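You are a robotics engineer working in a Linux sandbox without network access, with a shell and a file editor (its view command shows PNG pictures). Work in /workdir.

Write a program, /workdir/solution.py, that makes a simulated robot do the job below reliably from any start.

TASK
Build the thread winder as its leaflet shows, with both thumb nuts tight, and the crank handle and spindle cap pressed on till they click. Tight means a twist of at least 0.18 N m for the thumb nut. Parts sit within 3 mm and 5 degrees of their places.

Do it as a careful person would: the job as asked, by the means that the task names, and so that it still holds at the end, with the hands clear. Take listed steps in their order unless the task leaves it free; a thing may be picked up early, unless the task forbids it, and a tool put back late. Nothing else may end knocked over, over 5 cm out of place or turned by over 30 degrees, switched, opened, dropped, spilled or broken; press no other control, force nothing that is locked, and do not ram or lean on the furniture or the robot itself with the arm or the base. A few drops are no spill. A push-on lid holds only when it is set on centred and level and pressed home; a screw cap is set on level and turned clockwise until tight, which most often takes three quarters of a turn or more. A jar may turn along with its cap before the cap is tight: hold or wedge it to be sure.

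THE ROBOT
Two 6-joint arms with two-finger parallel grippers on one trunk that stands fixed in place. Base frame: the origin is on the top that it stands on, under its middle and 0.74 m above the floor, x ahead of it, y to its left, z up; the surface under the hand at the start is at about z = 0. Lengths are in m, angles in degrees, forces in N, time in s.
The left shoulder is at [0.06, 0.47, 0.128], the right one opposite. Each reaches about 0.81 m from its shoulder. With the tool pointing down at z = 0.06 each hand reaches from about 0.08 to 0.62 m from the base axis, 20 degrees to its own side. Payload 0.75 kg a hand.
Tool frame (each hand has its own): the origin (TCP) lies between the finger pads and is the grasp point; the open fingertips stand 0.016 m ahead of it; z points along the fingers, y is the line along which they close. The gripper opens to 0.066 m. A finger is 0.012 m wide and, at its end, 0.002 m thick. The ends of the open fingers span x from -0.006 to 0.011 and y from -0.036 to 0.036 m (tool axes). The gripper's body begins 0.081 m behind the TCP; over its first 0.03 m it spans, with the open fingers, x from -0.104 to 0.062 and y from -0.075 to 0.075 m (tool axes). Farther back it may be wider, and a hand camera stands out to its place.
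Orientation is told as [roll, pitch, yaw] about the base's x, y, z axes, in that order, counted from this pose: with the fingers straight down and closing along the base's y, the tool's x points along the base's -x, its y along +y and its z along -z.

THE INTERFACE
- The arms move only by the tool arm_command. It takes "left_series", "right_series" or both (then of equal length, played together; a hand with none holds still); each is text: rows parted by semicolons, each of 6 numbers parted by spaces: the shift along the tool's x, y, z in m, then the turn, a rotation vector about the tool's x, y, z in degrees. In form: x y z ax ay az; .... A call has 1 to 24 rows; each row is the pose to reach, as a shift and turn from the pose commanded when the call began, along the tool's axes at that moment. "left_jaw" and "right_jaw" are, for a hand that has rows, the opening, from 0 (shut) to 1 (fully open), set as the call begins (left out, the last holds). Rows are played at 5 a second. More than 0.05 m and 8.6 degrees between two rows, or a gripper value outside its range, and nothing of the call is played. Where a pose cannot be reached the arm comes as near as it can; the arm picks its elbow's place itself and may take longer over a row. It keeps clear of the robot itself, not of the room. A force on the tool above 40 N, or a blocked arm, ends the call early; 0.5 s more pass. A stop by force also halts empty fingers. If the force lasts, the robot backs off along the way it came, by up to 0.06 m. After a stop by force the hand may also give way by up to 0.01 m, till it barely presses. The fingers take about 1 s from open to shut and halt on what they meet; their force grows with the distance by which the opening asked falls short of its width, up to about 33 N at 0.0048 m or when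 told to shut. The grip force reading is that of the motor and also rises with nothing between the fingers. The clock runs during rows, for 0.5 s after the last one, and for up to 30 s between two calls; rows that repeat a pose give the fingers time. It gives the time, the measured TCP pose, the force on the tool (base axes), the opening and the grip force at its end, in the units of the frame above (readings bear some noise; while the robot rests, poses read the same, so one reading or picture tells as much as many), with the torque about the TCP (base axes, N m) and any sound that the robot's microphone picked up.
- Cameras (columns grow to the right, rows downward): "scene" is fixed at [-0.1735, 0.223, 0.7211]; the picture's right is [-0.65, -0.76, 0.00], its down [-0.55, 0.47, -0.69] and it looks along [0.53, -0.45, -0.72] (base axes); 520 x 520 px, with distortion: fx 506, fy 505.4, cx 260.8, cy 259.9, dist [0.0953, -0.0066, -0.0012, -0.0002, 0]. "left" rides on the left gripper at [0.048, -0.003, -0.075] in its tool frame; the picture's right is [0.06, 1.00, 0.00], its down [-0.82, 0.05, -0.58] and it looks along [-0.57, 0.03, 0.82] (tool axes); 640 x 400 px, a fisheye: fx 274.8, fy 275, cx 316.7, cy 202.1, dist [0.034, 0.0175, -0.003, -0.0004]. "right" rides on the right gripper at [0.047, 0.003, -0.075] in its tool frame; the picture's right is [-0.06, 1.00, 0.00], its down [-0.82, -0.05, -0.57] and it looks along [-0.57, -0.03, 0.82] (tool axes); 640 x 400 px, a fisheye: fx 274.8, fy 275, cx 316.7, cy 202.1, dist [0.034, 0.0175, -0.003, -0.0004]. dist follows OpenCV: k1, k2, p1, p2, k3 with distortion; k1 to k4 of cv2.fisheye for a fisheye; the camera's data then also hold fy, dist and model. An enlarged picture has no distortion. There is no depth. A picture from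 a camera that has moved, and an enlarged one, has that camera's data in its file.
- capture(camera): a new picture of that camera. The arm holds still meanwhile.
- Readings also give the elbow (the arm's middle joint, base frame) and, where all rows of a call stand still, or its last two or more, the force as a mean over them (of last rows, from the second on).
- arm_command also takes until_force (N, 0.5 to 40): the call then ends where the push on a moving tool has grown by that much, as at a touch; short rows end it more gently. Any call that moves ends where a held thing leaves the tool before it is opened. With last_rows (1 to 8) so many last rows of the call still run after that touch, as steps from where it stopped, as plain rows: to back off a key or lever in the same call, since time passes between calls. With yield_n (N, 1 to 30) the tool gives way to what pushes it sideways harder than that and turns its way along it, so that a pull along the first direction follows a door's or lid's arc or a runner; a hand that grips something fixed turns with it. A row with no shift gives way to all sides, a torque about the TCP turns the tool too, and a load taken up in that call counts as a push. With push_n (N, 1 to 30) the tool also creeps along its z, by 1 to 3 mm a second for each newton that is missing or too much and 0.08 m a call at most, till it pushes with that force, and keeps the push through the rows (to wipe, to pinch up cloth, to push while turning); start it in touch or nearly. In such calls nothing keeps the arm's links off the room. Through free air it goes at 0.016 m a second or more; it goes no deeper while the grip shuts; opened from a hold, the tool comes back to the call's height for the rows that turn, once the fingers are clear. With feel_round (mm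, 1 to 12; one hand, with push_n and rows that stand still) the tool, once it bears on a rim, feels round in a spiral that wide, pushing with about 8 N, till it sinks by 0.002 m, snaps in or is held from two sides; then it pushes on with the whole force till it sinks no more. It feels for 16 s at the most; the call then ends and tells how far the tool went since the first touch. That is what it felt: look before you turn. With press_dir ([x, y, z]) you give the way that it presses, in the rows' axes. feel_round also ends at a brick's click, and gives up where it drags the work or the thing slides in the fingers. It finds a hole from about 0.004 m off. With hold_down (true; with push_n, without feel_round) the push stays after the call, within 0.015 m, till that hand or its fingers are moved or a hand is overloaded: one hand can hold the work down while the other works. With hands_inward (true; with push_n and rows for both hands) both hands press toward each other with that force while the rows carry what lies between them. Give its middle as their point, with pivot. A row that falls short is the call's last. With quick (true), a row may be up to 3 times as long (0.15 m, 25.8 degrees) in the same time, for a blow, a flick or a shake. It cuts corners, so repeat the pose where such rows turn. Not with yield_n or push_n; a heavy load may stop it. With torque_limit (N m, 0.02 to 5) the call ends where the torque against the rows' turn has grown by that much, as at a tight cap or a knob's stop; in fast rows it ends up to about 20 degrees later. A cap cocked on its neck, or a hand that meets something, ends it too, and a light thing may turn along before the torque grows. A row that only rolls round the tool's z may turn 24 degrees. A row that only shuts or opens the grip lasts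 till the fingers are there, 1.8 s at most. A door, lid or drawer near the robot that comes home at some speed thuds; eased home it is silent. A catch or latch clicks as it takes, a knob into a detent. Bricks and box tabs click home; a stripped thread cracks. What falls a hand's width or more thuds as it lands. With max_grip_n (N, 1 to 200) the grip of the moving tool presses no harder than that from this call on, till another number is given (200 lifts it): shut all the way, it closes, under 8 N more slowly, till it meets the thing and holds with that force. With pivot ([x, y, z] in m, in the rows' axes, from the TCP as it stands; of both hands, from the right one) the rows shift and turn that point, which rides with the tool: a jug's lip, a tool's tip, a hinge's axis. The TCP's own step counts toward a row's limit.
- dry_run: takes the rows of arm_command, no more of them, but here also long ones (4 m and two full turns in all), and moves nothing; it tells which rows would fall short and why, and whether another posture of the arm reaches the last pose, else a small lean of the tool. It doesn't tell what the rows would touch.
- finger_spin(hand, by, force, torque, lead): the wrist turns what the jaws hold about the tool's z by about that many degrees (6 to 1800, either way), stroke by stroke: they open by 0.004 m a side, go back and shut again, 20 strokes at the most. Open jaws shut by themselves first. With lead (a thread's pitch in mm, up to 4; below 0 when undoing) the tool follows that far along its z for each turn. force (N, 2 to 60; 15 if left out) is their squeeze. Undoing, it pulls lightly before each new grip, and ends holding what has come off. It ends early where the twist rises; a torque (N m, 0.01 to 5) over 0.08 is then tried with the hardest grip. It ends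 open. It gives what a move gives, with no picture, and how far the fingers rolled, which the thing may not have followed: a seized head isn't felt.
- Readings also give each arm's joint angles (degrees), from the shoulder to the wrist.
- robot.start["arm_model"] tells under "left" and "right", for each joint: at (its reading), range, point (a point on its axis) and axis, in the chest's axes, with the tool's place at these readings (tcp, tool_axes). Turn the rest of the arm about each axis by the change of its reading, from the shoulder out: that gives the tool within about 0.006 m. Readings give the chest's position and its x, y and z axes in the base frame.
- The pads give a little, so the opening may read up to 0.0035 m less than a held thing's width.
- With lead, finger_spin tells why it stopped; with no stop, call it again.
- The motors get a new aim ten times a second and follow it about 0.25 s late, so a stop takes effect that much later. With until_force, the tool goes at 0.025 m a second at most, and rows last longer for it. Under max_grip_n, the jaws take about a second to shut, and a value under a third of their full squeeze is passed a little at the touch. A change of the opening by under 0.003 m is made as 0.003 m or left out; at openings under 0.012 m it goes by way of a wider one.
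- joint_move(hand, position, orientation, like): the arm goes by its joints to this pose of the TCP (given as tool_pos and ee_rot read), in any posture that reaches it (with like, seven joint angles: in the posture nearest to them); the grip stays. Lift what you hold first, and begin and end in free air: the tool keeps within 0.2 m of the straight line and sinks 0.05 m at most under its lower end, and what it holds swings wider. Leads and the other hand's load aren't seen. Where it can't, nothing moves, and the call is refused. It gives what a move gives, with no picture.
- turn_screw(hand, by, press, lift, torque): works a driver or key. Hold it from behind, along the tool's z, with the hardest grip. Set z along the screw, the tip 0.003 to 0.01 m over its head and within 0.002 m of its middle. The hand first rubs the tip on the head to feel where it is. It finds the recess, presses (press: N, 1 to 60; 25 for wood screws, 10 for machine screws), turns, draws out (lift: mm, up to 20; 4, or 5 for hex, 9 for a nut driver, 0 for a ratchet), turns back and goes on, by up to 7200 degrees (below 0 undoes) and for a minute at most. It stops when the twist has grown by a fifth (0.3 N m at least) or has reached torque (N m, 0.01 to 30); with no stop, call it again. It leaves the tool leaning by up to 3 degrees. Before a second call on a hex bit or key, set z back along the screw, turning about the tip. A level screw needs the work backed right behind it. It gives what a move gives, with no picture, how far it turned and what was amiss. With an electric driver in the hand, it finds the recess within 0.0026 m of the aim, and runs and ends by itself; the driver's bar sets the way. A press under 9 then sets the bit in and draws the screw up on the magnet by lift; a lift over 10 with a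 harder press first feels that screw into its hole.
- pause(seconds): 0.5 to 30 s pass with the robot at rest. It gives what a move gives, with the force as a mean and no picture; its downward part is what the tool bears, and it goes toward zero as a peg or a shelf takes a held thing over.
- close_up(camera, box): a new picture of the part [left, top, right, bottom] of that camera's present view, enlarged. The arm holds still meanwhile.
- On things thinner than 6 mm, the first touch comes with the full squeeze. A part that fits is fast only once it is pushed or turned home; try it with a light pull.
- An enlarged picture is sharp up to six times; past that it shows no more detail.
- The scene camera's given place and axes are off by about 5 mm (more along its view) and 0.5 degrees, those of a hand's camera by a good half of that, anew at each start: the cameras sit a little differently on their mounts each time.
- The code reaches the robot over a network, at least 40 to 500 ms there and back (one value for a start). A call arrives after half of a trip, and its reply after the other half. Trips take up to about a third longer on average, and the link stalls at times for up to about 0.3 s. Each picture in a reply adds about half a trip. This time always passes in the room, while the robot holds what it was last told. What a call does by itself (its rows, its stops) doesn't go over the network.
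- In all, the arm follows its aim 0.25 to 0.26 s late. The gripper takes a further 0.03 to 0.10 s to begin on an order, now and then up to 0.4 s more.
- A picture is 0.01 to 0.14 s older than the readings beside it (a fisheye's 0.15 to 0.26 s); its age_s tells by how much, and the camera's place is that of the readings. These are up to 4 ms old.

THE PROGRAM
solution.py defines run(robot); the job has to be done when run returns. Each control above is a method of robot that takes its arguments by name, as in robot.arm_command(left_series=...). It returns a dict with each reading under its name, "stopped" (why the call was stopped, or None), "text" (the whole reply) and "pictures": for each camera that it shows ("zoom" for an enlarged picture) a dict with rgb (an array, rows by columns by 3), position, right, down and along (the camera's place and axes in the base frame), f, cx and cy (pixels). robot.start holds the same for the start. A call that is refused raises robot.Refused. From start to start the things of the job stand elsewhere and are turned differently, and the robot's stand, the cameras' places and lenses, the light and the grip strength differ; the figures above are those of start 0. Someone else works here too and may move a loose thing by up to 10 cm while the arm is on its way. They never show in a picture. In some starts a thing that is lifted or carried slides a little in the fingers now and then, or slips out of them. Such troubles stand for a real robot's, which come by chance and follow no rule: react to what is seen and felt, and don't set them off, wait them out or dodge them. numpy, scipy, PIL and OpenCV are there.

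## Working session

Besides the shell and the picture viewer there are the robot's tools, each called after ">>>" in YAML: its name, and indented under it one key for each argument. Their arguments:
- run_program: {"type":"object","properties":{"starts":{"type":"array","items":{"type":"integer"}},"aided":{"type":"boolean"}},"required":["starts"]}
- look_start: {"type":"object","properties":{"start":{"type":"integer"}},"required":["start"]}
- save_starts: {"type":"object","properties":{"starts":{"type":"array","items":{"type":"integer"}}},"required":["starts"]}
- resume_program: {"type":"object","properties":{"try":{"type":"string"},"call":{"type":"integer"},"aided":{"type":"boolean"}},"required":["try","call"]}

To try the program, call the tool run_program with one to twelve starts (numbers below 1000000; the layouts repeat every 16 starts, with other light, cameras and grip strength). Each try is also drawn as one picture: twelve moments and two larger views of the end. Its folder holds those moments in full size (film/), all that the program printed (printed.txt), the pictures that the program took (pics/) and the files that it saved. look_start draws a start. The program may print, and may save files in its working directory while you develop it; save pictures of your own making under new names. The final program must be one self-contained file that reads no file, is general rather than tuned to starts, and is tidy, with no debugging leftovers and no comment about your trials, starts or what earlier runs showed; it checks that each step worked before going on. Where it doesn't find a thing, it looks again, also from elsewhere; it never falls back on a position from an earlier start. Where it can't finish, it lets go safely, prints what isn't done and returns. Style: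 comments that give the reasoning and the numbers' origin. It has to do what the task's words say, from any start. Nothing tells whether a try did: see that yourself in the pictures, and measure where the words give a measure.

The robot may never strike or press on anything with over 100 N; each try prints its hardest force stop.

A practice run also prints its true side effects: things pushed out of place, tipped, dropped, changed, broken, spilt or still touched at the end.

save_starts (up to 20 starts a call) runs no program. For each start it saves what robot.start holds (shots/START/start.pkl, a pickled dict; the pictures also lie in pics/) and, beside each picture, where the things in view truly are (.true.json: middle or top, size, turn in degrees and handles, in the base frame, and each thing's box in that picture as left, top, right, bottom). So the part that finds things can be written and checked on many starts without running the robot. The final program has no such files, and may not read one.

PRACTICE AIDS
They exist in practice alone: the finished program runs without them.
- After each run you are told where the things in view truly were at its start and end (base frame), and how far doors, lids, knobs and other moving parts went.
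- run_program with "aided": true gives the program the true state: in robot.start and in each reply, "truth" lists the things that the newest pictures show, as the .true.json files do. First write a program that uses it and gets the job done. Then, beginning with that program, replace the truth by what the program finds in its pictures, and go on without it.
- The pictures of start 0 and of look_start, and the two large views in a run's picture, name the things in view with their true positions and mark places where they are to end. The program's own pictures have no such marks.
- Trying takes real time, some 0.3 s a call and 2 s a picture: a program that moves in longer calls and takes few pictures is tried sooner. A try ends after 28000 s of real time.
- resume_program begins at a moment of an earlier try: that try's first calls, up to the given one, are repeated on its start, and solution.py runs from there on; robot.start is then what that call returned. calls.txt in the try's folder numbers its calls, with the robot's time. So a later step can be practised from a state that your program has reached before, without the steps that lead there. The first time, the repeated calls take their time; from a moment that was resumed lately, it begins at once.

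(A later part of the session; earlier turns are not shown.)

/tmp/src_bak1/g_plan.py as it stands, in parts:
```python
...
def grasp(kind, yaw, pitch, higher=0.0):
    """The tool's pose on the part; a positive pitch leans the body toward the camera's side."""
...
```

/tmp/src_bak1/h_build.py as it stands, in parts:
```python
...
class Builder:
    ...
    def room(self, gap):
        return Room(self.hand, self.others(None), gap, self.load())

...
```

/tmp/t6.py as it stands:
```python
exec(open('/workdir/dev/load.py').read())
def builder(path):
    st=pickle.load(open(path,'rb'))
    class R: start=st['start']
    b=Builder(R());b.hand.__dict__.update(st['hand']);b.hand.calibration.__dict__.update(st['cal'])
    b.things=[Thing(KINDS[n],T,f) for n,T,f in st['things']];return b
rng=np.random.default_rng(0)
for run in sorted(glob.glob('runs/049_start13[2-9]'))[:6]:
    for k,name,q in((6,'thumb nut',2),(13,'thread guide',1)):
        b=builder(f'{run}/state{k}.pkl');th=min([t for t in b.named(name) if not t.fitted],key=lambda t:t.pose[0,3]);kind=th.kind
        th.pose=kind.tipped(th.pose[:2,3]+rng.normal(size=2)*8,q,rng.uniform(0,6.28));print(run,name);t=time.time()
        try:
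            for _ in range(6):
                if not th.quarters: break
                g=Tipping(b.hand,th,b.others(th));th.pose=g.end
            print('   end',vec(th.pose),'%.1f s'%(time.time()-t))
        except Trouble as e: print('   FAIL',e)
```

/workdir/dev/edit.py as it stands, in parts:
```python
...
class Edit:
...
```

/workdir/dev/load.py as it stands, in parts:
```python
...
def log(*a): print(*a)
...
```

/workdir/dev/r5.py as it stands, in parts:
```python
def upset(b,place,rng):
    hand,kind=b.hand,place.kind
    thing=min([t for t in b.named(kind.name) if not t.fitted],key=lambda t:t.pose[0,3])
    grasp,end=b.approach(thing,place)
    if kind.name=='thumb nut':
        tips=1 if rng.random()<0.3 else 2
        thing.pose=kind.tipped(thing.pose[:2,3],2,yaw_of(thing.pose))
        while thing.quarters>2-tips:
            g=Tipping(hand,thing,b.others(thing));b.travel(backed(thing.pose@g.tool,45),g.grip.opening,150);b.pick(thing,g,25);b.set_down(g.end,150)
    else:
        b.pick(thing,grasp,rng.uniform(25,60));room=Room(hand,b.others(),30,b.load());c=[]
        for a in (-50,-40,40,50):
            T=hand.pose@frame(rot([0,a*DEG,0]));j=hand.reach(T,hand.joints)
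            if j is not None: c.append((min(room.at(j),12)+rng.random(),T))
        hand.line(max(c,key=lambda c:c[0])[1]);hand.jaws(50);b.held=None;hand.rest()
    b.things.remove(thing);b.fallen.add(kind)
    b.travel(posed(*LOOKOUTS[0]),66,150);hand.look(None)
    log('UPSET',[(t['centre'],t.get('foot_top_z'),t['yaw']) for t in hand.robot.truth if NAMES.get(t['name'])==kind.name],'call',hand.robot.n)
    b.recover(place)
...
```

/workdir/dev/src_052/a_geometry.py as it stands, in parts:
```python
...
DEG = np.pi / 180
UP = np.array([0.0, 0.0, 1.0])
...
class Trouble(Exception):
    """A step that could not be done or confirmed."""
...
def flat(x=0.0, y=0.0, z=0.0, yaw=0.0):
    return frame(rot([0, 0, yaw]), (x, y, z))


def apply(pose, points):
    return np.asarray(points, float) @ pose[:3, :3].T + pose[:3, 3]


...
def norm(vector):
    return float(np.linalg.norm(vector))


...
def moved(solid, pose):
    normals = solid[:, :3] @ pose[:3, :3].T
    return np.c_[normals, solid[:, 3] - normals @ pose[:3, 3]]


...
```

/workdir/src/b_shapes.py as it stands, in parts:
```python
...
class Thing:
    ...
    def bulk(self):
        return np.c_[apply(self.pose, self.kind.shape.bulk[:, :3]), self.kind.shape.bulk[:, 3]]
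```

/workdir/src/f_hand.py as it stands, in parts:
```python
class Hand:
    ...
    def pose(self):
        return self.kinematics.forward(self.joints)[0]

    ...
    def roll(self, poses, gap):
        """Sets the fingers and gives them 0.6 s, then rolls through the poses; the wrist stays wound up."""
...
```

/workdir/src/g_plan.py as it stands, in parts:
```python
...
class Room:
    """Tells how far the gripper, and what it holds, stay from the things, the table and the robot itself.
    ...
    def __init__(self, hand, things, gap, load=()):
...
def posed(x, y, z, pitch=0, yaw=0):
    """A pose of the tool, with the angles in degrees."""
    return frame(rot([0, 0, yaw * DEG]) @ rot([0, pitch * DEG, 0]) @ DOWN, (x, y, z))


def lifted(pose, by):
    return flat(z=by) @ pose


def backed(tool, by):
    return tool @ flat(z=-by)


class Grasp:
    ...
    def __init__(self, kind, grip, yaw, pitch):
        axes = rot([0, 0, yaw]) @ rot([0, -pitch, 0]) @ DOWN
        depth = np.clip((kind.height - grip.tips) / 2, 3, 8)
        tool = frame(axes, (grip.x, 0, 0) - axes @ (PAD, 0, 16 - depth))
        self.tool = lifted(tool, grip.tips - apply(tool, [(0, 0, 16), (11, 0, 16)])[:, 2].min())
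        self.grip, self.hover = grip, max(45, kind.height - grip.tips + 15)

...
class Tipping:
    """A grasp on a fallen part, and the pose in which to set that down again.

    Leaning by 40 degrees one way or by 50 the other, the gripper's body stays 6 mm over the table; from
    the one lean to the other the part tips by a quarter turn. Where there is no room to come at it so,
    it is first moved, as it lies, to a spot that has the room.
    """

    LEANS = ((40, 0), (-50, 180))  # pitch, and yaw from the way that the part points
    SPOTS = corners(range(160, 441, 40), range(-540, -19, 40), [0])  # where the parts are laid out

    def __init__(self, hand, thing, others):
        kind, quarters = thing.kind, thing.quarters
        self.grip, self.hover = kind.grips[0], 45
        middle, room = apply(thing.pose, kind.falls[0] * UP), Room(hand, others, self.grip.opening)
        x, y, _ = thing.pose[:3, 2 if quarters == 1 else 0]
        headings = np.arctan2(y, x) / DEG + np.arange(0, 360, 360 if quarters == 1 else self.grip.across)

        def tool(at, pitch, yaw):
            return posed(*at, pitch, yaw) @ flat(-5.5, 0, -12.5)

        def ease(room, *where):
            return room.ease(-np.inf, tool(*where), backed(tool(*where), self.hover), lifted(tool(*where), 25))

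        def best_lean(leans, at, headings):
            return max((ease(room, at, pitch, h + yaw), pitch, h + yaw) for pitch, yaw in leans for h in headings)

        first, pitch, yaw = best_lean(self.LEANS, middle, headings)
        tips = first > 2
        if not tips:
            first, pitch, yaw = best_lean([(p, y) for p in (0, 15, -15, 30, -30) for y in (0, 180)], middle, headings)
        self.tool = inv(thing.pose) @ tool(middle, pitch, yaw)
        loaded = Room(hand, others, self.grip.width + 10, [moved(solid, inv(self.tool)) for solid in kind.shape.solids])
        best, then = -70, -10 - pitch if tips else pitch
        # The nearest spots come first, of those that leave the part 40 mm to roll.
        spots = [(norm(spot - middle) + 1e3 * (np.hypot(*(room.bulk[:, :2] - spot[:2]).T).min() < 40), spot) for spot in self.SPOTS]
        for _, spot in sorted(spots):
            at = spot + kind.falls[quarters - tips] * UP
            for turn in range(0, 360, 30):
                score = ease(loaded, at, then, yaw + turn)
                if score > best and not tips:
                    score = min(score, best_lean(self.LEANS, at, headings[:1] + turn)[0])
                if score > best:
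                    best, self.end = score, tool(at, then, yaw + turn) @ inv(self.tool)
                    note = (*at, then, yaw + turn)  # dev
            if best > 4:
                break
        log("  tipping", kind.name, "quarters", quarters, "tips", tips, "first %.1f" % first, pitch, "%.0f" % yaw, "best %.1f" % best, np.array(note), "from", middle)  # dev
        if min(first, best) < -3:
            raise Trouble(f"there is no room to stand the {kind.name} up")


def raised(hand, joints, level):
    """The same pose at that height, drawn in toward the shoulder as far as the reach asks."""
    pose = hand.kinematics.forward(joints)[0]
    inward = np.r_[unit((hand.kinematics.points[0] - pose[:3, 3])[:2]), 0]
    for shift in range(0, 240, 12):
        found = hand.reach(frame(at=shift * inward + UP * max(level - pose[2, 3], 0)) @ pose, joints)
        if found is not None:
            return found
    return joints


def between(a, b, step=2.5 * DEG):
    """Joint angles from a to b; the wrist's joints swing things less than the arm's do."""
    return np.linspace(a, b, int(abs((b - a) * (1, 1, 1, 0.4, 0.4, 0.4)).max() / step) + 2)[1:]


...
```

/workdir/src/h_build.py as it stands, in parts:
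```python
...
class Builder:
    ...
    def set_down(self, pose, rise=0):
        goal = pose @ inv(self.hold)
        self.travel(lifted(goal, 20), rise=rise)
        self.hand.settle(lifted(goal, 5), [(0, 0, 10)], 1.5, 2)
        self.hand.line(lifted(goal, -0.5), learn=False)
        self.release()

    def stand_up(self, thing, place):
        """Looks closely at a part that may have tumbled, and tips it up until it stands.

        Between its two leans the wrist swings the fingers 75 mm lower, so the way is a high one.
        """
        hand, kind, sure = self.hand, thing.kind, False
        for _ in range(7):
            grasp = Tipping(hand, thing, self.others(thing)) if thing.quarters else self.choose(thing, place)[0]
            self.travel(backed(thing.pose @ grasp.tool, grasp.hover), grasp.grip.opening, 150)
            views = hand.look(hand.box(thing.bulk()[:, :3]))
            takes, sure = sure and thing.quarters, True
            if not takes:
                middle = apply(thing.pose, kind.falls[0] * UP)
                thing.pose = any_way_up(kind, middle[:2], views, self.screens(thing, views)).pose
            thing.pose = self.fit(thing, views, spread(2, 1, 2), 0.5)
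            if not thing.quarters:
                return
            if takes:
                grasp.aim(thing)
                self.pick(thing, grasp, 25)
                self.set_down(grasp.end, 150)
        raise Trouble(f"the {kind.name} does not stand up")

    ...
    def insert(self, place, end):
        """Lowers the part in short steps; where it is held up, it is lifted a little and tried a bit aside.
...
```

```bash
cd /workdir; cat > /tmp/p.py <<'EOF'
import sys; sys.path.insert(0,'dev'); from edit import Edit
with Edit('g_plan.py') as e:
    e.between('''    def __init__(self, hand, thing, others):
        kind, quarters = thing.kind, thing.quarters''','''def raised(hand, joints, level):''','''    def __init__(self, hand, thing, others):
        kind, quarters = thing.kind, thing.quarters
        self.grip, self.hover = kind.grips[0], 45
        room, (middle, heading) = Room(hand, others, self.grip.opening), self.lying(thing)
        headings = heading + np.arange(0, 360, 360 if quarters == 1 else self.grip.across)

        def ease(room, *where):
            tool = self.pinch(*where)
            return room.ease(-np.inf, tool, backed(tool, self.hover), lifted(tool, 25))

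        def best_lean(leans, at, headings):
            return max((ease(room, at, pitch, h + yaw), pitch, h + yaw) for pitch, yaw in leans for h in headings)

        first, pitch, yaw = best_lean(self.LEANS, middle, headings)
        tips = first > 2
        if not tips:
            first, pitch, yaw = best_lean([(p, y) for p in (0, 15, -15, 30, -30) for y in (0, 180)], middle, headings)
        self.pitch, self.turn = pitch, yaw - heading
        self.aim(thing)
        loaded = Room(hand, others, self.grip.width + 10, [moved(solid, inv(self.tool)) for solid in kind.shape.solids])
        best, then = -70, -10 - pitch if tips else pitch
        note = 0  # dev
        # The nearest spots come first, of those that leave the part 40 mm to roll.
        crowded = [np.hypot(*(room.bulk[:, :2] - spot[:2]).T).min() < 40 for spot in self.SPOTS]
        for _, _, spot in sorted(zip(crowded, np.linalg.norm(self.SPOTS - middle, axis=1), self.SPOTS)):
            at = spot + kind.falls[quarters - tips] * UP
            for turn in range(0, 360, 30):
                score = ease(loaded, at, then, yaw + turn)
                if score > best and not tips:
                    score = min(score, best_lean(self.LEANS, at, headings[:1] + turn)[0])
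                if score > best:
                    best, self.end = score, self.pinch(at, then, yaw + turn)
                    note = (*at, then, yaw + turn)  # dev
            if best > 4:
                break
        log("  tipping", kind.name, "quarters", quarters, "tips", tips, "first %.1f" % first, pitch, "%.0f" % yaw, "best %.1f" % best, np.array(note), "from", middle)  # dev
        if min(first, best) < -3:
            raise Trouble(f"there is no room to stand the {kind.name} up")

    @staticmethod
    def pinch(at, pitch, yaw):
        """The tool's pose with the ends of the pads at that point."""
        return posed(*at, pitch, yaw) @ flat(-5.5, 0, -12.5)

    @staticmethod
    def lying(thing):
        """The part's middle and the way that it points, in degrees."""
        x, y, _ = thing.pose[:3, 2 if thing.quarters == 1 else 0]
        return apply(thing.pose, thing.kind.falls[0] * UP), np.arctan2(y, x) / DEG

    def aim(self, thing):
        """The fingers stay level, however the part has rolled about its axis."""
        middle, heading = self.lying(thing)
        self.tool = inv(thing.pose) @ self.pinch(middle, self.pitch, heading + self.turn)


''')
    e.rep('''"""A grasp on a fallen part, and the pose in which to set that down again.''','''"""A grasp on a fallen part, and the tool's pose in which to set that down again.''')
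with Edit('h_build.py') as e:
    e.rep('self.set_down(grasp.end, 150)','self.set_down(grasp.end @ self.hold, 150)')
EOF
python3 /tmp/p.py; sed -i 's/th.pose=g.end$/th.pose=g.end@inv(g.tool)/' /tmp/t6.py; sed -i 's/b.set_down(g.end,150)/b.set_down(g.end@b.hold,150)/' dev/r5.py; cat dev/load.py; python3 build.py dev dev/r5.py; time python3 /tmp/t6.py
```

```text
# dev helper: executes the source parts into the caller's namespace
import glob,pickle,sys,time,json
sys.path.insert(0,'/workdir')
for _f in sorted(glob.glob('/workdir/src/[a-z]_*.py')): exec(compile(open(_f).read(),_f,'exec'))
from mont import mont
def log(*a): print(*a)
def snap(*a): pass
np.set_printoptions(suppress=True,linewidth=200,precision=2)
def draw(view,items,scale=1):
    img=cv2.resize(view.rgb,None,fx=scale,fy=scale,interpolation=cv2.INTER_CUBIC)
    for it in items:
        P,uv,n=outline(view,it[0],it[1],it[2] if len(it)>2 else ())
        if len(P)==0: continue
        d,c=nearest_edges(view,uv,n,2)
        for u,dd,cc in zip(uv,d,c):
            cv2.circle(img,tuple(int(v) for v in ((u+0.5)*scale-0.5)*16),12,(0,255,0) if abs(dd)<0.8 and cc>0.25 else (255,0,255),-1,cv2.LINE_AA,4)
    return img
NAMES={'winder base':'base','large red gear':'red gear','white gear':'white gear','green spindle gear':'green gear','bridge plate':'bridge','spacer sleeve':'sleeve','empty yellow core':'core','thread guide':'thread guide','tension disc':'tension disc','teal thread spool':'spool','thumb nut':'thumb nut','crank handle':'crank','spindle cap':'cap'}
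def true_things(truth):
    out=[]
    for t in truth:
        if t['name'] not in NAMES: continue
        k=NAMES[t['name']];T=flat(t['centre'][0]*1000,t['centre'][1]*1000,t['foot_top_z'][0]*1000,t['yaw']*DEG)
        if k=='crank': T=T@flat(18.6)
        out.append((k,T))
    return out
def vec(T): return untwist(T)*[1,1,1,1/DEG,1/DEG,1/DEG]
def scatter(x,y,c=None,title='',size=(520,400),rad=2):
    x,y=np.asarray(x,float),np.asarray(y,float);c=np.zeros(len(x)) if c is None else np.asarray(c,float)
    W,H=size;img=np.full((H,W,3),255,np.uint8)
    def ticks(a,b):
        s=10**np.floor(np.log10((b-a+1e-9)/4));s*=[k for k in (1,2,5,10) if (b-a)/(s*k)<9][0];return np.arange(np.ceil(a/s)*s,b+1e-9,s)
    X=lambda v:int(45+(v-x.min())/(np.ptp(x)+1e-9)*(W-60));Y=lambda v:int(H-25-(v-y.min())/(np.ptp(y)+1e-9)*(H-50))
    for t in ticks(x.min(),x.max()): cv2.line(img,(X(t),20),(X(t),H-20),(225,225,225));cv2.putText(img,'%g'%round(t,4),(X(t)-10,H-6),0,0.38,(0,0,0))
    for t in ticks(y.min(),y.max()): cv2.line(img,(40,Y(t)),(W,Y(t)),(225,225,225));cv2.putText(img,'%g'%round(t,4),(2,Y(t)+4),0,0.38,(0,0,0))
    col=cv2.applyColorMap(np.uint8(255*(c-c.min())/(np.ptp(c)+1e-9))[:,None],cv2.COLORMAP_JET)[:,0,::-1]
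    for a,b,k in zip(x,y,col): cv2.circle(img,(X(a),Y(b)),rad,tuple(int(v) for v in k),-1,cv2.LINE_AA)
    cv2.putText(img,title+' (blue %.3g..red %.3g)'%(c.min(),c.max()),(45,13),0,0.42,(0,0,0));return img
def cal_view(run,n,st,gap=None):
    """the calibrated view of picture n of a run, and the tool's pose"""
    f=glob.glob(f'{run}/pics/{n:03d}_*.png')[0];j=json.load(open(f[:-4]+'.json'));j['rgb']=cv2.imread(f)[...,::-1].copy();v=View(j)
    K=Kinematics(st['start'],'right');p0=st['start']['pictures']['right'];c=st['cal']
    h=Hand.__new__(Hand);h.kinematics=K;h.clicks=0;h.take(st['start']);m0=inv(K.forward(h.read)[0])@View(p0).pose
    w=glob.glob(f'{run}/pics/*_right.json')
    if j.get('model')!='fisheye':
        # an enlarged picture looks the same way as the camera
        pass
    T=v.pose@inv(m0);dx,dy,_=apply(T,(0,0,-200))-K.points[0];b=np.arctan2(dy,dx)
    q=K.solve(T,np.array([b,0.5,1.1,0,1.6,wrap(b-yaw_of(T@frame(DOWN)))]));tool=K.forward(q+c['offsets'])[0];v.pose=tool@c['mount']
    if gap is not None: v.fingers=[moved(s,tool) for s in finger_shape(gap).solids]
    return v,tool
def pictures_of(run):
    """call number -> (kind, picture number), matched from the end"""
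    calls=[(int(l.split()[0]),l.split()[-1]) for l in open(run+'/calls.txt') if l.split()[-1] in('capture','close_up')]
    files=sorted(int(f.split('/')[-1].split('_')[0]) for f in glob.glob(run+'/pics/*.png') if f.endswith(('_zoom.png','_right.png')))
    return {c:(k,n) for (c,k),n in zip(calls[::-1],files[::-1])}
runs/049_start132 thumb nut
  tipping thumb nut quarters 2 tips True first 2.4 -50 345 best 13.2 [440.   -60.    13.    40.   494.74] from [ 450.24 -110.61    6.5 ]
  tipping thumb nut quarters 1 tips False first 13.6 30 135 best 6.4 [320.   -20.    13.    30.   134.74] from [440. -60.  13.]
  tipping thumb nut quarters 1 tips True first 6.4 -50 135 best 7.4 [360.   -20.     6.5   40.   164.74] from [320. -20.  13.]
   end [360.   -20.     0.     0.     0.   134.74] 1.9 s
runs/049_start132 thread guide
  tipping thread guide quarters 1 tips False first 13.1 -30 -32 best 4.8 [ 360.   -340.      8.9   -30.    238.43] from [ 423.04 -399.56    8.9 ]
  tipping thread guide quarters 1 tips True first 4.8 40 -122 best 5.8 [ 360.   -340.     10.    -50.     58.43] from [ 360.  -340.     8.9]
   end [ 360.   -340.      0.      0.      0.     58.43] 3.7 s
runs/049_start133 thumb nut
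  tipping thumb nut quarters 2 tips True first 3.5 40 106 best 6.1 [ 440.   -180.     13.    -50.    285.61] from [ 444.66 -200.08    6.5 ]
  tipping thumb nut quarters 1 tips False first 13.7 30 106 best 13.5 [ 440.   -540.     13.     30.    195.61] from [ 440. -180.   13.]
  tipping thumb nut quarters 1 tips True first 13.9 40 16 best 5.8 [ 440.   -540.      6.5   -50.     45.61] from [ 440. -540.   13.]
   end [ 440.   -540.     -0.     -0.      0.    -44.39] 4.1 s
runs/049_start133 thread guide
  tipping thread guide quarters 1 tips False first 8.6 15 181 best 6.5 [ 320.   -380.      8.9    15.    450.99] from [ 332.78 -369.27    8.9 ]
  tipping thread guide quarters 1 tips True first 9.9 40 -89 best 9.3 [ 320.   -380.     10.    -50.     90.99] from [ 320.  -380.     8.9]
   end [ 320.   -380.     -0.     -0.     -0.     90.99] 0.8 s
runs/049_start134 thumb nut
  tipping thumb nut quarters 2 tips True first 6.6 40 113 best 10.2 [ 400.   -340.     13.    -50.    262.54] from [ 425.86 -217.48    6.5 ]
  tipping thumb nut quarters 1 tips False first 13.8 30 83 best 8.3 [ 360.   -540.     13.     30.    172.54] from [ 400. -340.   13.]
  tipping thumb nut quarters 1 tips True first 8.3 40 -7 best 5.8 [ 360.   -540.      6.5   -50.     52.54] from [ 360. -540.   13.]
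   end [ 360.   -540.     -0.     -0.      0.    -97.46] 3.2 s
runs/049_start134 thread guide
  tipping thread guide quarters 1 tips False first 13.9 -15 15 best 10.0 [ 320.   -460.      8.9   -15.    104.83] from [ 327.36 -454.79    8.9 ]
  tipping thread guide quarters 1 tips True first 10.0 40 -75 best 9.3 [ 320.   -460.     10.    -50.     74.83] from [ 320.  -460.     8.9]
   end [ 320.   -460.      0.      0.      0.     74.83] 0.6 s
runs/049_start135 thumb nut
  tipping thumb nut quarters 2 tips True first 7.4 40 160 best 12.5 [440.   -60.    13.   -50.   370.19] from [ 469.9  -143.76    6.5 ]
  tipping thumb nut quarters 1 tips False first 13.8 -15 10 best 9.2 [440.   -60.    13.   -15.   160.19] from [440. -60.  13.]
  tipping thumb nut quarters 1 tips True first 12.6 40 160 best 6.0 [440.   -60.     6.5  -50.   370.19] from [440. -60.  13.]
   end [440.   -60.    -0.     0.     0.   160.19] 0.8 s
runs/049_start135 thread guide
  tipping thread guide quarters 1 tips True first 9.9 40 -127 best 9.3 [ 360.   -460.     10.    -50.     82.87] from [ 358.07 -459.5     8.9 ]
   end [ 360.   -460.     -0.     -0.     -0.     82.87] 0.2 s
runs/049_start136 thumb nut
  tipping thumb nut quarters 2 tips True first 3.9 -50 419 best 6.5 [ 440.   -180.     13.     40.    478.81] from [ 460.87 -224.91    6.5 ]
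  tipping thumb nut quarters 1 tips False first 12.5 15 119 best 13.1 [ 320.   -100.     13.     15.    298.81] from [ 440. -180.   13.]
  tipping thumb nut quarters 1 tips True first 13.1 40 119 best 5.2 [ 320.   -100.      6.5   -50.    298.81] from [ 320. -100.   13.]
   end [ 320.   -100.      0.      0.     -0.    178.81] 2.1 s
runs/049_start136 thread guide
  tipping thread guide quarters 1 tips True first 9.9 40 -126 best 9.3 [ 320.   -420.     10.    -50.     84.05] from [ 338.39 -417.35    8.9 ]
   end [ 320.   -420.     -0.      0.      0.     84.05] 0.2 s
runs/049_start137 thumb nut
  tipping thumb nut quarters 2 tips True first 6.8 40 109 best 7.4 [ 440.   -140.     13.    -50.    318.61] from [ 436.35 -138.64    6.5 ]
  tipping thumb nut quarters 1 tips False first 13.6 15 139 best 4.4 [ 440.   -140.     13.     15.    438.61] from [ 440. -140.   13.]
  tipping thumb nut quarters 1 tips True first 4.4 40 -101 best 6.0 [440.   -60.     6.5  -50.    78.61] from [ 440. -140.   13.]
   end [440.   -60.     0.     0.     0.   138.61] 1.2 s
runs/049_start137 thread guide
  tipping thread guide quarters 1 tips False first 13.1 -15 292 best 9.9 [ 320.   -420.      8.9   -15.    441.63] from [ 360.74 -333.      8.9 ]
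  tipping thread guide quarters 1 tips True first 9.9 40 -98 best 9.3 [ 320.   -420.     10.    -50.     81.63] from [ 320.  -420.     8.9]
   end [ 320.   -420.     -0.      0.      0.     81.63] 2.1 s
real	0m21.466s
user	0m35.299s
sys	0m0.112s
```

```bash
cd /workdir; sed -i 's/self.set_down(grasp.end @ self.hold, 150)/self.set_down(grasp.end @ inv(grasp.tool), 150)/' src/h_build.py; sed -i 's/b.set_down(g.end@b.hold,150)/b.set_down(g.end@inv(g.tool),150)/' dev/r5.py; python3 build.py dev dev/r5.py; cat dev/common.py | head -80
```

```text
def save(b,robot,places,k):
    st=dict(things=[(t.kind.name,t.pose,t.fitted) for t in b.things],hand={k:v for k,v in b.hand.__dict__.items() if k in('sag','aim','aim_known','clicks')},cal={k:v for k,v in b.hand.calibration.__dict__.items() if k!='kinematics'},start=b.start0,n=robot.n,k=k,
        places=[(b.things.index(p.thing),p.end) if p.thing in b.things else None for p in places])
    st['start']=dict(st['start'],pictures={'right':dict(st['start']['pictures']['right'],rgb=np.zeros((400,640,1),np.uint8))})
    pickle.dump(st,open('state%s.pkl'%k,'wb'))
    log('=== step',k,places[k].kind.name if k<15 else 'end','call',robot.n,'t',b.hand.reply['time_s'],'cpu %.0f'%time.process_time())
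def fresh(robot):
    robot=Counter(robot);b=Builder(robot);b.start0=robot.start
    robot.joint_move(hand='left',position=[0.2,0.4,0.28],orientation=[0,0,0])
    b.calibrate();b.survey()
    return robot,b,leaflet_steps(),0
def resumed(robot,path):
    st=pickle.load(open(path,'rb'));now=robot.start;robot=Counter(robot,st['n']);robot.start=st['start'];b=Builder(robot);b.start0=st['start']
    b.hand.take(now);b.hand.__dict__.update(st['hand']);b.hand.calibration.__dict__.update(st['cal'])
    b.things=[Thing(KINDS[n],T,f) for n,T,f in st['things']];places=leaflet_steps()
    for p,x in zip(places,st['places']):
        if x: p.thing,p.end,p.sits=b.things[x[0]],x[1],True
    return robot,b,places,st['k']
def judge(truth,places):
    if not truth: return 'no truth'
    T=true_things(truth);B=[p for k,p in T if k=='base'][0];out=[]
    for p in places:
        xy=p.xy if p.host=='base' else PINS[p.host][:2]
        z=p.seat+(0 if p.host=='base' else 17.8);c=[inv(B@flat(*xy,z))@q for k,q in T if k==p.kind.name]
        if not c: out.append(p.kind.name+' unseen');continue
        e=min(c,key=lambda e:norm(e[:3,3]));yaw=0 if p.yaw is None or 'gear' in p.kind.name else wrap(yaw_of(e)-p.yaw,p.kind.period)/DEG
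        if norm(e[:3,3])>2.6 or abs(e[2,3])>1.5 or abs(yaw)>2.5: out.append('%s %s yaw %.0f'%(p.kind.name,e[:3,3].round(1),yaw))
    return '; '.join(out) or 'all in place'
def dev_run(robot,resume=None,steps=range(15)):
    import traceback
    robot,b,places,k0=resumed(robot,resume) if resume else fresh(robot)
    robot.builder=b
    try:
        for k in [k for k in steps if k>=k0]:
            save(b,robot,places,k);robot.busy=places[k].kind.name
            b.mount(places[k])
        save(b,robot,places,15)
    except Exception: log(traceback.format_exc());print('failed',traceback.format_exc()[-150:])
    try:
        b.travel(posed(*LOOKOUTS[0]),66,150);b.hand.look(None)
        res=judge(robot.truth,[places[k] for k in steps]);log('JUDGE',res);print(res)
    except Exception: log(traceback.format_exc())
```

>>> run_program:
  starts: [162,163,164,165,166,167,168,169]
  aided: true

```text
start 162: the program ran to its end; ended at 2310 s after 1242 calls; force stops 0; side effects: none; picture: runs/054_start162/film.png
truly, at the start (base frame, m): winder base middle [0.25, -0.224, 0.033], turned -82.0 degrees; large red gear middle [0.239, 0.011, 0.026], turned -89.0 degrees; white gear middle [0.361, 0.005, 0.006], turned -87.0 degrees; green spindle gear middle [0.431, 0.037, 0.05], turned -97.0 degrees; bridge plate middle [0.381, -0.154, 0.014], turned -91.0 degrees; spacer sleeve middle [0.442, -0.032, 0.009], turned -100.0 degrees; spacer sleeve middle [0.473, -0.086, 0.009], turned -97.0 degrees; empty yellow core middle [0.317, -0.421, 0.031], turned -110.0 degrees; thread guide middle [0.341, -0.495, 0.036], turned -82.0 degrees; tension disc middle [0.395, -0.373, 0.005], turned -95.0 degrees; tension disc middle [0.433, -0.313, 0.005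], turned -97.0 degrees; teal thread spool middle [0.464, -0.412, 0.046], turned -82.0 degrees; thumb nut middle [0.468, -0.125, 0.007], turned 88.0 degrees; thumb nut middle [0.457, -0.194, 0.007], turned 104.0 degrees; crank handle middle [0.197, -0.502, 0.019], turned -86.0 degrees; spindle cap middle [0.263, -0.465, 0.008], turned 91.0 degrees
truly, at the end (base frame, m): winder base middle [0.25, -0.224, 0.033], turned -81.0 degrees; large red gear middle [0.238, -0.142, 0.044], turned -104.0 degrees; white gear middle [0.247, -0.202, 0.024], turned 109.0 degrees; green spindle gear middle [0.253, -0.244, 0.068], turned -92.0 degrees; bridge plate middle [0.244, -0.184, 0.037], turned -81.0 degrees; spacer sleeve middle [0.23, -0.089, 0.024], turned 163.0 degrees; spacer sleeve middle [0.259, -0.282, 0.024], turned -90.0 degrees; empty yellow core middle [0.253, -0.244, 0.076], turned -71.0 degrees; thread guide middle [0.222, -0.32, 0.052], turned 99.0 degrees; tension disc middle [0.235, -0.36, 0.021], turned 138.0 degrees; tension disc middle [0.234, -0.36, 0.03], turned 177.0 degrees; teal thread spool middle [0.299, -0.342, 0.062], turned -13.0 degrees; thumb nut middle [0.259, -0.281, 0.047], turned -34.0 degrees; thumb nut middle [0.23, -0.089, 0.047], turned 82.0 degrees; crank handle middle [0.235, -0.124, 0.078], turned -81.0 degrees; spindle cap middle [0.253, -0.244, 0.116], turned 129.0 degrees
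tension disc: the tension disc slipped out of the fingers
all in place

start 163: the program ran to its end; ended at 2468 s after 1290 calls; force stops 0; side effects: none; picture: runs/054_start163/film.png
truly, at the start (base frame, m): winder base middle [0.243, -0.222, 0.033], turned -79.0 degrees; large red gear middle [0.212, -0.001, 0.026], turned -92.0 degrees; white gear middle [0.326, 0.007, 0.006], turned -70.0 degrees; green spindle gear middle [0.463, 0.077, 0.05], turned -59.0 degrees; bridge plate middle [0.399, -0.163, 0.014], turned -88.0 degrees; spacer sleeve middle [0.443, 0.008, 0.009], turned -127.0 degrees; spacer sleeve middle [0.478, -0.071, 0.009], turned -88.0 degrees; empty yellow core middle [0.194, -0.469, 0.031], turned -70.0 degrees; thread guide middle [0.409, -0.462, 0.036], turned -76.0 degrees; tension disc middle [0.467, -0.251, 0.005], turned -77.0 degrees; tension disc middle [0.469, -0.402, 0.005], turned -98.0 degrees; teal thread spool middle [0.379, -0.342, 0.046], turned -54.0 degrees; thumb nut middle [0.464, -0.15, 0.007], turned 81.0 degrees; thumb nut middle [0.472, -0.197, 0.007], turned 87.0 degrees; crank handle middle [0.339, -0.505, 0.019], turned -125.0 degrees; spindle cap middle [0.314, -0.43, 0.008], turned 52.0 degrees
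truly, at the end (base frame, m): winder base middle [0.243, -0.222, 0.033], turned -79.0 degrees; large red gear middle [0.227, -0.14, 0.044], turned -102.0 degrees; white gear middle [0.239, -0.2, 0.024], turned 157.0 degrees; green spindle gear middle [0.247, -0.241, 0.068], turned -65.0 degrees; bridge plate middle [0.236, -0.182, 0.037], turned -79.0 degrees; spacer sleeve middle [0.217, -0.087, 0.024], turned 138.0 degrees; spacer sleeve middle [0.254, -0.278, 0.024], turned -6.0 degrees; empty yellow core middle [0.247, -0.241, 0.076], turned -14.0 degrees; thread guide middle [0.336, -0.467, 0.009], turned -67.0 degrees; tension disc middle [0.233, -0.358, 0.021], turned -96.0 degrees; tension disc middle [0.233, -0.358, 0.03], turned 70.0 degrees; teal thread spool middle [0.379, -0.342, 0.046], turned -54.0 degrees; thumb nut middle [0.217, -0.087, 0.047], turned -122.0 degrees; thumb nut middle [0.254, -0.278, 0.047], turned 1.0 degrees; crank handle middle [0.224, -0.122, 0.078], turned -78.0 degrees; spindle cap middle [0.247, -0.241, 0.116], turned 122.0 degrees
thumb nut: the thumb nut slipped out of the fingers
thread guide: the arm was stopped on its way
thread guide: the arm was stopped on its way
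thread guide: the arm was stopped on its way
thread guide: the arm was stopped on its way
thread guide: the arm was stopped on its way
thread guide: it found no way there; nothing moved
thread guide: it found no way there; nothing moved
failed le "solution.py", line 1869, in mount
    raise Trouble(f"the {name} could not be mounted")
<run_path>.Trouble: the thread guide could not be mounted

start 164: the program ran to its end; ended at 2055 s after 1165 calls; force stops 0; side effects: none; picture: runs/054_start164/film.png
truly, at the start (base frame, m): winder base middle [0.259, -0.235, 0.033], turned -95.0 degrees; large red gear middle [0.213, -0.01, 0.026], turned -105.0 degrees; white gear middle [0.388, 0.006, 0.006], turned -82.0 degrees; green spindle gear middle [0.469, 0.069, 0.05], turned -88.0 degrees; bridge plate middle [0.389, -0.2, 0.014], turned -86.0 degrees; spacer sleeve middle [0.453, -0.009, 0.009], turned -83.0 degrees; spacer sleeve middle [0.33, -0.028, 0.009], turned -56.0 degrees; empty yellow core middle [0.294, -0.457, 0.031], turned -91.0 degrees; thread guide middle [0.421, -0.404, 0.036], turned -55.0 degrees; tension disc middle [0.374, -0.357, 0.005], turned -105.0 degrees; tension disc middle [0.45, -0.34, 0.005], turned -96.0 degrees; teal thread spool middle [0.401, -0.487, 0.046], turned -80.0 degrees; thumb nut middle [0.453, -0.119, 0.007], turned 92.0 degrees; thumb nut middle [0.462, -0.188, 0.007], turned 88.0 degrees; crank handle middle [0.229, -0.479, 0.019], turned -70.0 degrees; spindle cap middle [0.365, -0.413, 0.008], turned 80.0 degrees
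truly, at the end (base frame, m): winder base middle [0.26, -0.235, 0.033], turned -95.0 degrees; large red gear middle [0.267, -0.153, 0.044], turned -117.0 degrees; white gear middle [0.262, -0.212, 0.024], turned 119.0 degrees; green spindle gear middle [0.258, -0.255, 0.068], turned -81.0 degrees; bridge plate middle [0.263, -0.195, 0.037], turned -95.0 degrees; spacer sleeve middle [0.255, -0.292, 0.024], turned -87.0 degrees; spacer sleeve middle [0.271, -0.099, 0.024], turned -30.0 degrees; empty yellow core middle [0.258, -0.255, 0.076], turned -36.0 degrees; thread guide middle [0.21, -0.321, 0.052], turned -96.0 degrees; tension disc middle [0.213, -0.363, 0.021], turned -123.0 degrees; tension disc middle [0.213, -0.363, 0.03], turned -9.0 degrees; teal thread spool middle [0.28, -0.361, 0.062], turned -54.0 degrees; thumb nut middle [0.271, -0.099, 0.047], turned -79.0 degrees; thumb nut middle [0.255, -0.292, 0.047], turned -19.0 degrees; crank handle middle [0.269, -0.134, 0.078], turned -96.0 degrees; spindle cap middle [0.258, -0.255, 0.116], turned 106.0 degrees
upset failed the fingers do not get at the thumb nut
tension disc: the tension disc slipped out of the fingers
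all in place

start 165: the program ran to its end; ended at 2091 s after 1238 calls; force stops 0; side effects: none; picture: runs/054_start165/film.png
truly, at the start (base frame, m): winder base middle [0.238, -0.233, 0.033], turned -95.0 degrees; large red gear middle [0.231, 0.021, 0.026], turned -97.0 degrees; white gear middle [0.389, -0.024, 0.006], turned -114.0 degrees; green spindle gear middle [0.373, 0.077, 0.05], turned -86.0 degrees; bridge plate middle [0.371, -0.196, 0.014], turned -92.0 degrees; spacer sleeve middle [0.461, -0.011, 0.009], turned -93.0 degrees; spacer sleeve middle [0.323, 0.022, 0.009], turned -103.0 degrees; empty yellow core middle [0.255, -0.452, 0.031], turned -92.0 degrees; thread guide middle [0.353, -0.374, 0.036], turned -102.0 degrees; tension disc middle [0.44, -0.289, 0.005], turned -81.0 degrees; tension disc middle [0.383, -0.458, 0.005], turned -112.0 degrees; teal thread spool middle [0.41, -0.403, 0.046], turned -94.0 degrees; thumb nut middle [0.459, -0.131, 0.007], turned 92.0 degrees; thumb nut middle [0.448, -0.219, 0.007], turned 93.0 degrees; crank handle middle [0.186, -0.486, 0.019], turned -117.0 degrees; spindle cap middle [0.299, -0.507, 0.008], turned 79.0 degrees
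truly, at the end (base frame, m): winder base middle [0.238, -0.233, 0.033], turned -95.0 degrees; large red gear middle [0.245, -0.15, 0.044], turned -106.0 degrees; white gear middle [0.24, -0.21, 0.024], turned 99.0 degrees; green spindle gear middle [0.236, -0.252, 0.068], turned -80.0 degrees; bridge plate middle [0.241, -0.194, 0.037], turned -95.0 degrees; spacer sleeve middle [0.233, -0.29, 0.024], turned -24.0 degrees; spacer sleeve middle [0.25, -0.096, 0.024], turned -79.0 degrees; empty yellow core middle [0.236, -0.252, 0.076], turned -51.0 degrees; thread guide middle [0.189, -0.318, 0.052], turned -95.0 degrees; tension disc middle [0.191, -0.361, 0.03], turned -115.0 degrees; tension disc middle [0.191, -0.361, 0.021], turned 155.0 degrees; teal thread spool middle [0.257, -0.359, 0.062], turned -83.0 degrees; thumb nut middle [0.233, -0.29, 0.047], turned -15.0 degrees; thumb nut middle [0.25, -0.096, 0.047], turned -152.0 degrees; crank handle middle [0.247, -0.132, 0.078], turned -96.0 degrees; spindle cap middle [0.236, -0.252, 0.116], turned 166.0 degrees
crank: the fingers missed the crank
all in place

start 166: the program ran to its end; ended at 2283 s after 1187 calls; force stops 0; side effects: none; picture: runs/054_start166/film.png
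truly, at the start (base frame, m): winder base middle [0.231, -0.204, 0.033], turned -85.0 degrees; large red gear middle [0.151, 0.032, 0.026], turned -123.0 degrees; white gear middle [0.28, 0.025, 0.006], turned -119.0 degrees; green spindle gear middle [0.435, 0.04, 0.05], turned -94.0 degrees; bridge plate middle [0.374, -0.184, 0.014], turned -102.0 degrees; spacer sleeve middle [0.346, 0.045, 0.009], turned -96.0 degrees; spacer sleeve middle [0.431, -0.035, 0.009], turned -112.0 degrees; empty yellow core middle [0.317, -0.399, 0.031], turned -97.0 degrees; thread guide middle [0.338, -0.446, 0.036], turned -77.0 degrees; tension disc middle [0.463, -0.259, 0.005], turned -92.0 degrees; tension disc middle [0.374, -0.392, 0.005], turned -104.0 degrees; teal thread spool middle [0.438, -0.442, 0.046], turned -123.0 degrees; thumb nut middle [0.462, -0.142, 0.007], turned 88.0 degrees; thumb nut middle [0.448, -0.212, 0.007], turned 96.0 degrees; crank handle middle [0.191, -0.436, 0.019], turned -101.0 degrees; spindle cap middle [0.263, -0.438, 0.008], turned 64.0 degrees
truly, at the end (base frame, m): winder base middle [0.23, -0.204, 0.033], turned -85.0 degrees; large red gear middle [0.224, -0.121, 0.044], turned -62.0 degrees; white gear middle [0.229, -0.181, 0.024], turned 83.0 degrees; green spindle gear middle [0.232, -0.223, 0.068], turned -100.0 degrees; bridge plate middle [0.228, -0.163, 0.037], turned -85.0 degrees; spacer sleeve middle [0.219, -0.067, 0.024], turned 136.0 degrees; spacer sleeve middle [0.235, -0.261, 0.024], turned -83.0 degrees; empty yellow core middle [0.232, -0.223, 0.076], turned -3.0 degrees; thread guide middle [0.196, -0.297, 0.052], turned 93.0 degrees; tension disc middle [0.206, -0.338, 0.03], turned 92.0 degrees;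 tension disc middle [0.206, -0.338, 0.021], turned 141.0 degrees; teal thread spool middle [0.27, -0.325, 0.062], turned -88.0 degrees; thumb nut middle [0.235, -0.261, 0.047], turned -93.0 degrees; thumb nut middle [0.219, -0.067, 0.047], turned -42.0 degrees; crank handle middle [0.222, -0.103, 0.078], turned -85.0 degrees; spindle cap middle [0.232, -0.223, 0.116], turned 84.0 degrees
all in place

start 167: the program ran to its end; ended at 2142 s after 1084 calls; force stops 0; side effects: none; picture: runs/054_start167/film.png
truly, at the start (base frame, m): winder base middle [0.221, -0.215, 0.033], turned -75.0 degrees; large red gear middle [0.196, 0.023, 0.026], turned -99.0 degrees; white gear middle [0.336, 0.014, 0.006], turned -100.0 degrees; green spindle gear middle [0.446, 0.086, 0.05], turned -78.0 degrees; bridge plate middle [0.385, -0.201, 0.014], turned -99.0 degrees; spacer sleeve middle [0.433, -0.039, 0.009], turned -102.0 degrees; spacer sleeve middle [0.396, -0.051, 0.009], turned -99.0 degrees; empty yellow core middle [0.414, -0.406, 0.031], turned -93.0 degrees; thread guide middle [0.339, -0.451, 0.036], turned -107.0 degrees; tension disc middle [0.395, -0.347, 0.005], turned -113.0 degrees; tension disc middle [0.463, -0.389, 0.005], turned -82.0 degrees; teal thread spool middle [0.43, -0.473, 0.046], turned -95.0 degrees; thumb nut middle [0.456, -0.149, 0.007], turned 75.0 degrees; thumb nut middle [0.46, -0.206, 0.007], turned 76.0 degrees; crank handle middle [0.226, -0.44, 0.019], turned -76.0 degrees; spindle cap middle [0.296, -0.492, 0.008], turned 86.0 degrees
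truly, at the end (base frame, m): winder base middle [0.221, -0.215, 0.033], turned -75.0 degrees; large red gear middle [0.2, -0.135, 0.044], turned -113.0 degrees; white gear middle [0.216, -0.193, 0.024], turned 116.0 degrees; green spindle gear middle [0.226, -0.234, 0.068], turned -61.0 degrees; bridge plate middle [0.211, -0.176, 0.037], turned -75.0 degrees; spacer sleeve middle [0.236, -0.27, 0.024], turned -73.0 degrees; spacer sleeve middle [0.187, -0.082, 0.024], turned -40.0 degrees; empty yellow core middle [0.226, -0.233, 0.076], turned -109.0 degrees; thread guide middle [0.339, -0.451, 0.036], turned -107.0 degrees; tension disc middle [0.22, -0.352, 0.021], turned -144.0 degrees; tension disc middle [0.235, -0.33, 0.025], turned 137.0 degrees; teal thread spool middle [0.43, -0.473, 0.046], turned -95.0 degrees; thumb nut middle [0.187, -0.082, 0.047], turned -118.0 degrees; thumb nut middle [0.236, -0.27, 0.047], turned -30.0 degrees; crank handle middle [0.196, -0.117, 0.078], turned -75.0 degrees; spindle cap middle [0.226, -0.234, 0.116], turned 85.0 degrees
upset failed the fingers do not get at the thumb nut
tension disc: the tension disc slipped out of the fingers
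tension disc: the tension disc is not where it should be
tension disc: the tension disc is not where it should be
tension disc: the tension disc is not where it should be
tension disc: the tension disc is not where it should be
tension disc: the tension disc is not where it should be
tension disc: the tension disc is not where it should be
failed le "solution.py", line 1869, in mount
    raise Trouble(f"the {name} could not be mounted")
<run_path>.Trouble: the tension disc could not be mounted

tension disc [-0.8 -0.7 -9. ] yaw 0; thread guide [167.8  94.6 -16. ] yaw -32; spool [178.1 104.2 -16. ] yaw 0

start 168: the program ran to its end; ended at 2589 s after 1326 calls; force stops 0; side effects: none; picture: runs/054_start168/film.png
truly, at the start (base frame, m): winder base middle [0.238, -0.214, 0.033], turned -70.0 degrees; large red gear middle [0.139, 0.012, 0.026], turned -92.0 degrees; white gear middle [0.302, 0.047, 0.006], turned -60.0 degrees; green spindle gear middle [0.49, 0.042, 0.05], turned -93.0 degrees; bridge plate middle [0.394, -0.193, 0.014], turned -92.0 degrees; spacer sleeve middle [0.395, 0.042, 0.009], turned -117.0 degrees; spacer sleeve middle [0.376, -0.026, 0.009], turned -126.0 degrees; empty yellow core middle [0.37, -0.469, 0.031], turned -71.0 degrees; thread guide middle [0.345, -0.418, 0.036], turned -119.0 degrees; tension disc middle [0.39, -0.357, 0.005], turned -76.0 degrees; tension disc middle [0.457, -0.347, 0.005], turned -89.0 degrees; teal thread spool middle [0.429, -0.468, 0.046], turned -61.0 degrees; thumb nut middle [0.46, -0.132, 0.007], turned 84.0 degrees; thumb nut middle [0.456, -0.232, 0.007], turned 79.0 degrees; crank handle middle [0.211, -0.46, 0.019], turned -52.0 degrees; spindle cap middle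 [0.388, -0.402, 0.008], turned 85.0 degrees
truly, at the end (base frame, m): winder base middle [0.237, -0.214, 0.033], turned -70.0 degrees; large red gear middle [0.209, -0.136, 0.044], turned -3.0 degrees; white gear middle [0.23, -0.193, 0.024], turned 166.0 degrees; green spindle gear middle [0.244, -0.233, 0.068], turned -56.0 degrees; bridge plate middle [0.224, -0.176, 0.037], turned -70.0 degrees; spacer sleeve middle [0.257, -0.268, 0.024], turned -67.0 degrees; spacer sleeve middle [0.191, -0.085, 0.024], turned -75.0 degrees; empty yellow core middle [0.245, -0.232, 0.076], turned -5.0 degrees; thread guide middle [0.229, -0.313, 0.052], turned -69.0 degrees; tension disc middle [0.249, -0.35, 0.021], turned -99.0 degrees; tension disc middle [0.249, -0.35, 0.03], turned 117.0 degrees; teal thread spool middle [0.308, -0.321, 0.062], turned -25.0 degrees; thumb nut middle [0.257, -0.268, 0.047], turned -118.0 degrees; thumb nut middle [0.19, -0.085, 0.047], turned -47.0 degrees; crank handle middle [0.203, -0.119, 0.078], turned -71.0 degrees; spindle cap middle [0.244, -0.233, 0.116], turned 106.0 degrees
all in place

start 169: the program ran to its end; ended at 2172 s after 1234 calls; force stops 0; side effects: none; picture: runs/054_start169/film.png
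truly, at the start (base frame, m): winder base middle [0.25, -0.213, 0.033], turned -91.0 degrees; large red gear middle [0.217, 0.026, 0.026], turned -108.0 degrees; white gear middle [0.322, 0.019, 0.006], turned -67.0 degrees; green spindle gear middle [0.396, 0.057, 0.05], turned -92.0 degrees; bridge plate middle [0.37, -0.182, 0.014], turned -83.0 degrees; spacer sleeve middle [0.462, -0.019, 0.009], turned -73.0 degrees; spacer sleeve middle [0.459, -0.085, 0.009], turned -85.0 degrees; empty yellow core middle [0.332, -0.475, 0.031], turned -56.0 degrees; thread guide middle [0.352, -0.334, 0.036], turned -81.0 degrees; tension disc middle [0.437, -0.279, 0.005], turned -95.0 degrees; tension disc middle [0.39, -0.448, 0.005], turned -79.0 degrees; teal thread spool middle [0.397, -0.392, 0.046], turned -83.0 degrees; thumb nut middle [0.439, -0.137, 0.007], turned 110.0 degrees; thumb nut middle [0.452, -0.201, 0.007], turned 71.0 degrees; crank handle middle [0.234, -0.471, 0.019], turned -79.0 degrees; spindle cap middle [0.281, -0.5, 0.008], turned 96.0 degrees
truly, at the end (base frame, m): winder base middle [0.251, -0.213, 0.033], turned -91.0 degrees; large red gear middle [0.252, -0.131, 0.044], turned -113.0 degrees; white gear middle [0.251, -0.191, 0.024], turned 146.0 degrees; green spindle gear middle [0.25, -0.233, 0.068], turned -104.0 degrees; bridge plate middle [0.251, -0.174, 0.037], turned -91.0 degrees; spacer sleeve middle [0.25, -0.271, 0.024], turned -61.0 degrees; spacer sleeve middle [0.253, -0.076, 0.024], turned -176.0 degrees; empty yellow core middle [0.251, -0.233, 0.076], turned 3.0 degrees; thread guide middle [0.208, -0.302, 0.052], turned 89.0 degrees; tension disc middle [0.214, -0.345, 0.03], turned -171.0 degrees; tension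 disc middle [0.214, -0.345, 0.021], turned -78.0 degrees; teal thread spool middle [0.28, -0.337, 0.062], turned -71.0 degrees; thumb nut middle [0.25, -0.271, 0.047], turned -132.0 degrees; thumb nut middle [0.252, -0.076, 0.047], turned 177.0 degrees; crank handle middle [0.252, -0.112, 0.078], turned -90.0 degrees; spindle cap middle [0.25, -0.233, 0.116], turned 171.0 degrees
bridge: the bridge slipped out of the fingers
thumb nut: the thumb nut slipped out of the fingers
thumb nut: the thumb nut slipped out of the fingers
upset failed the thread guide slipped out of the fingers
all in place
```

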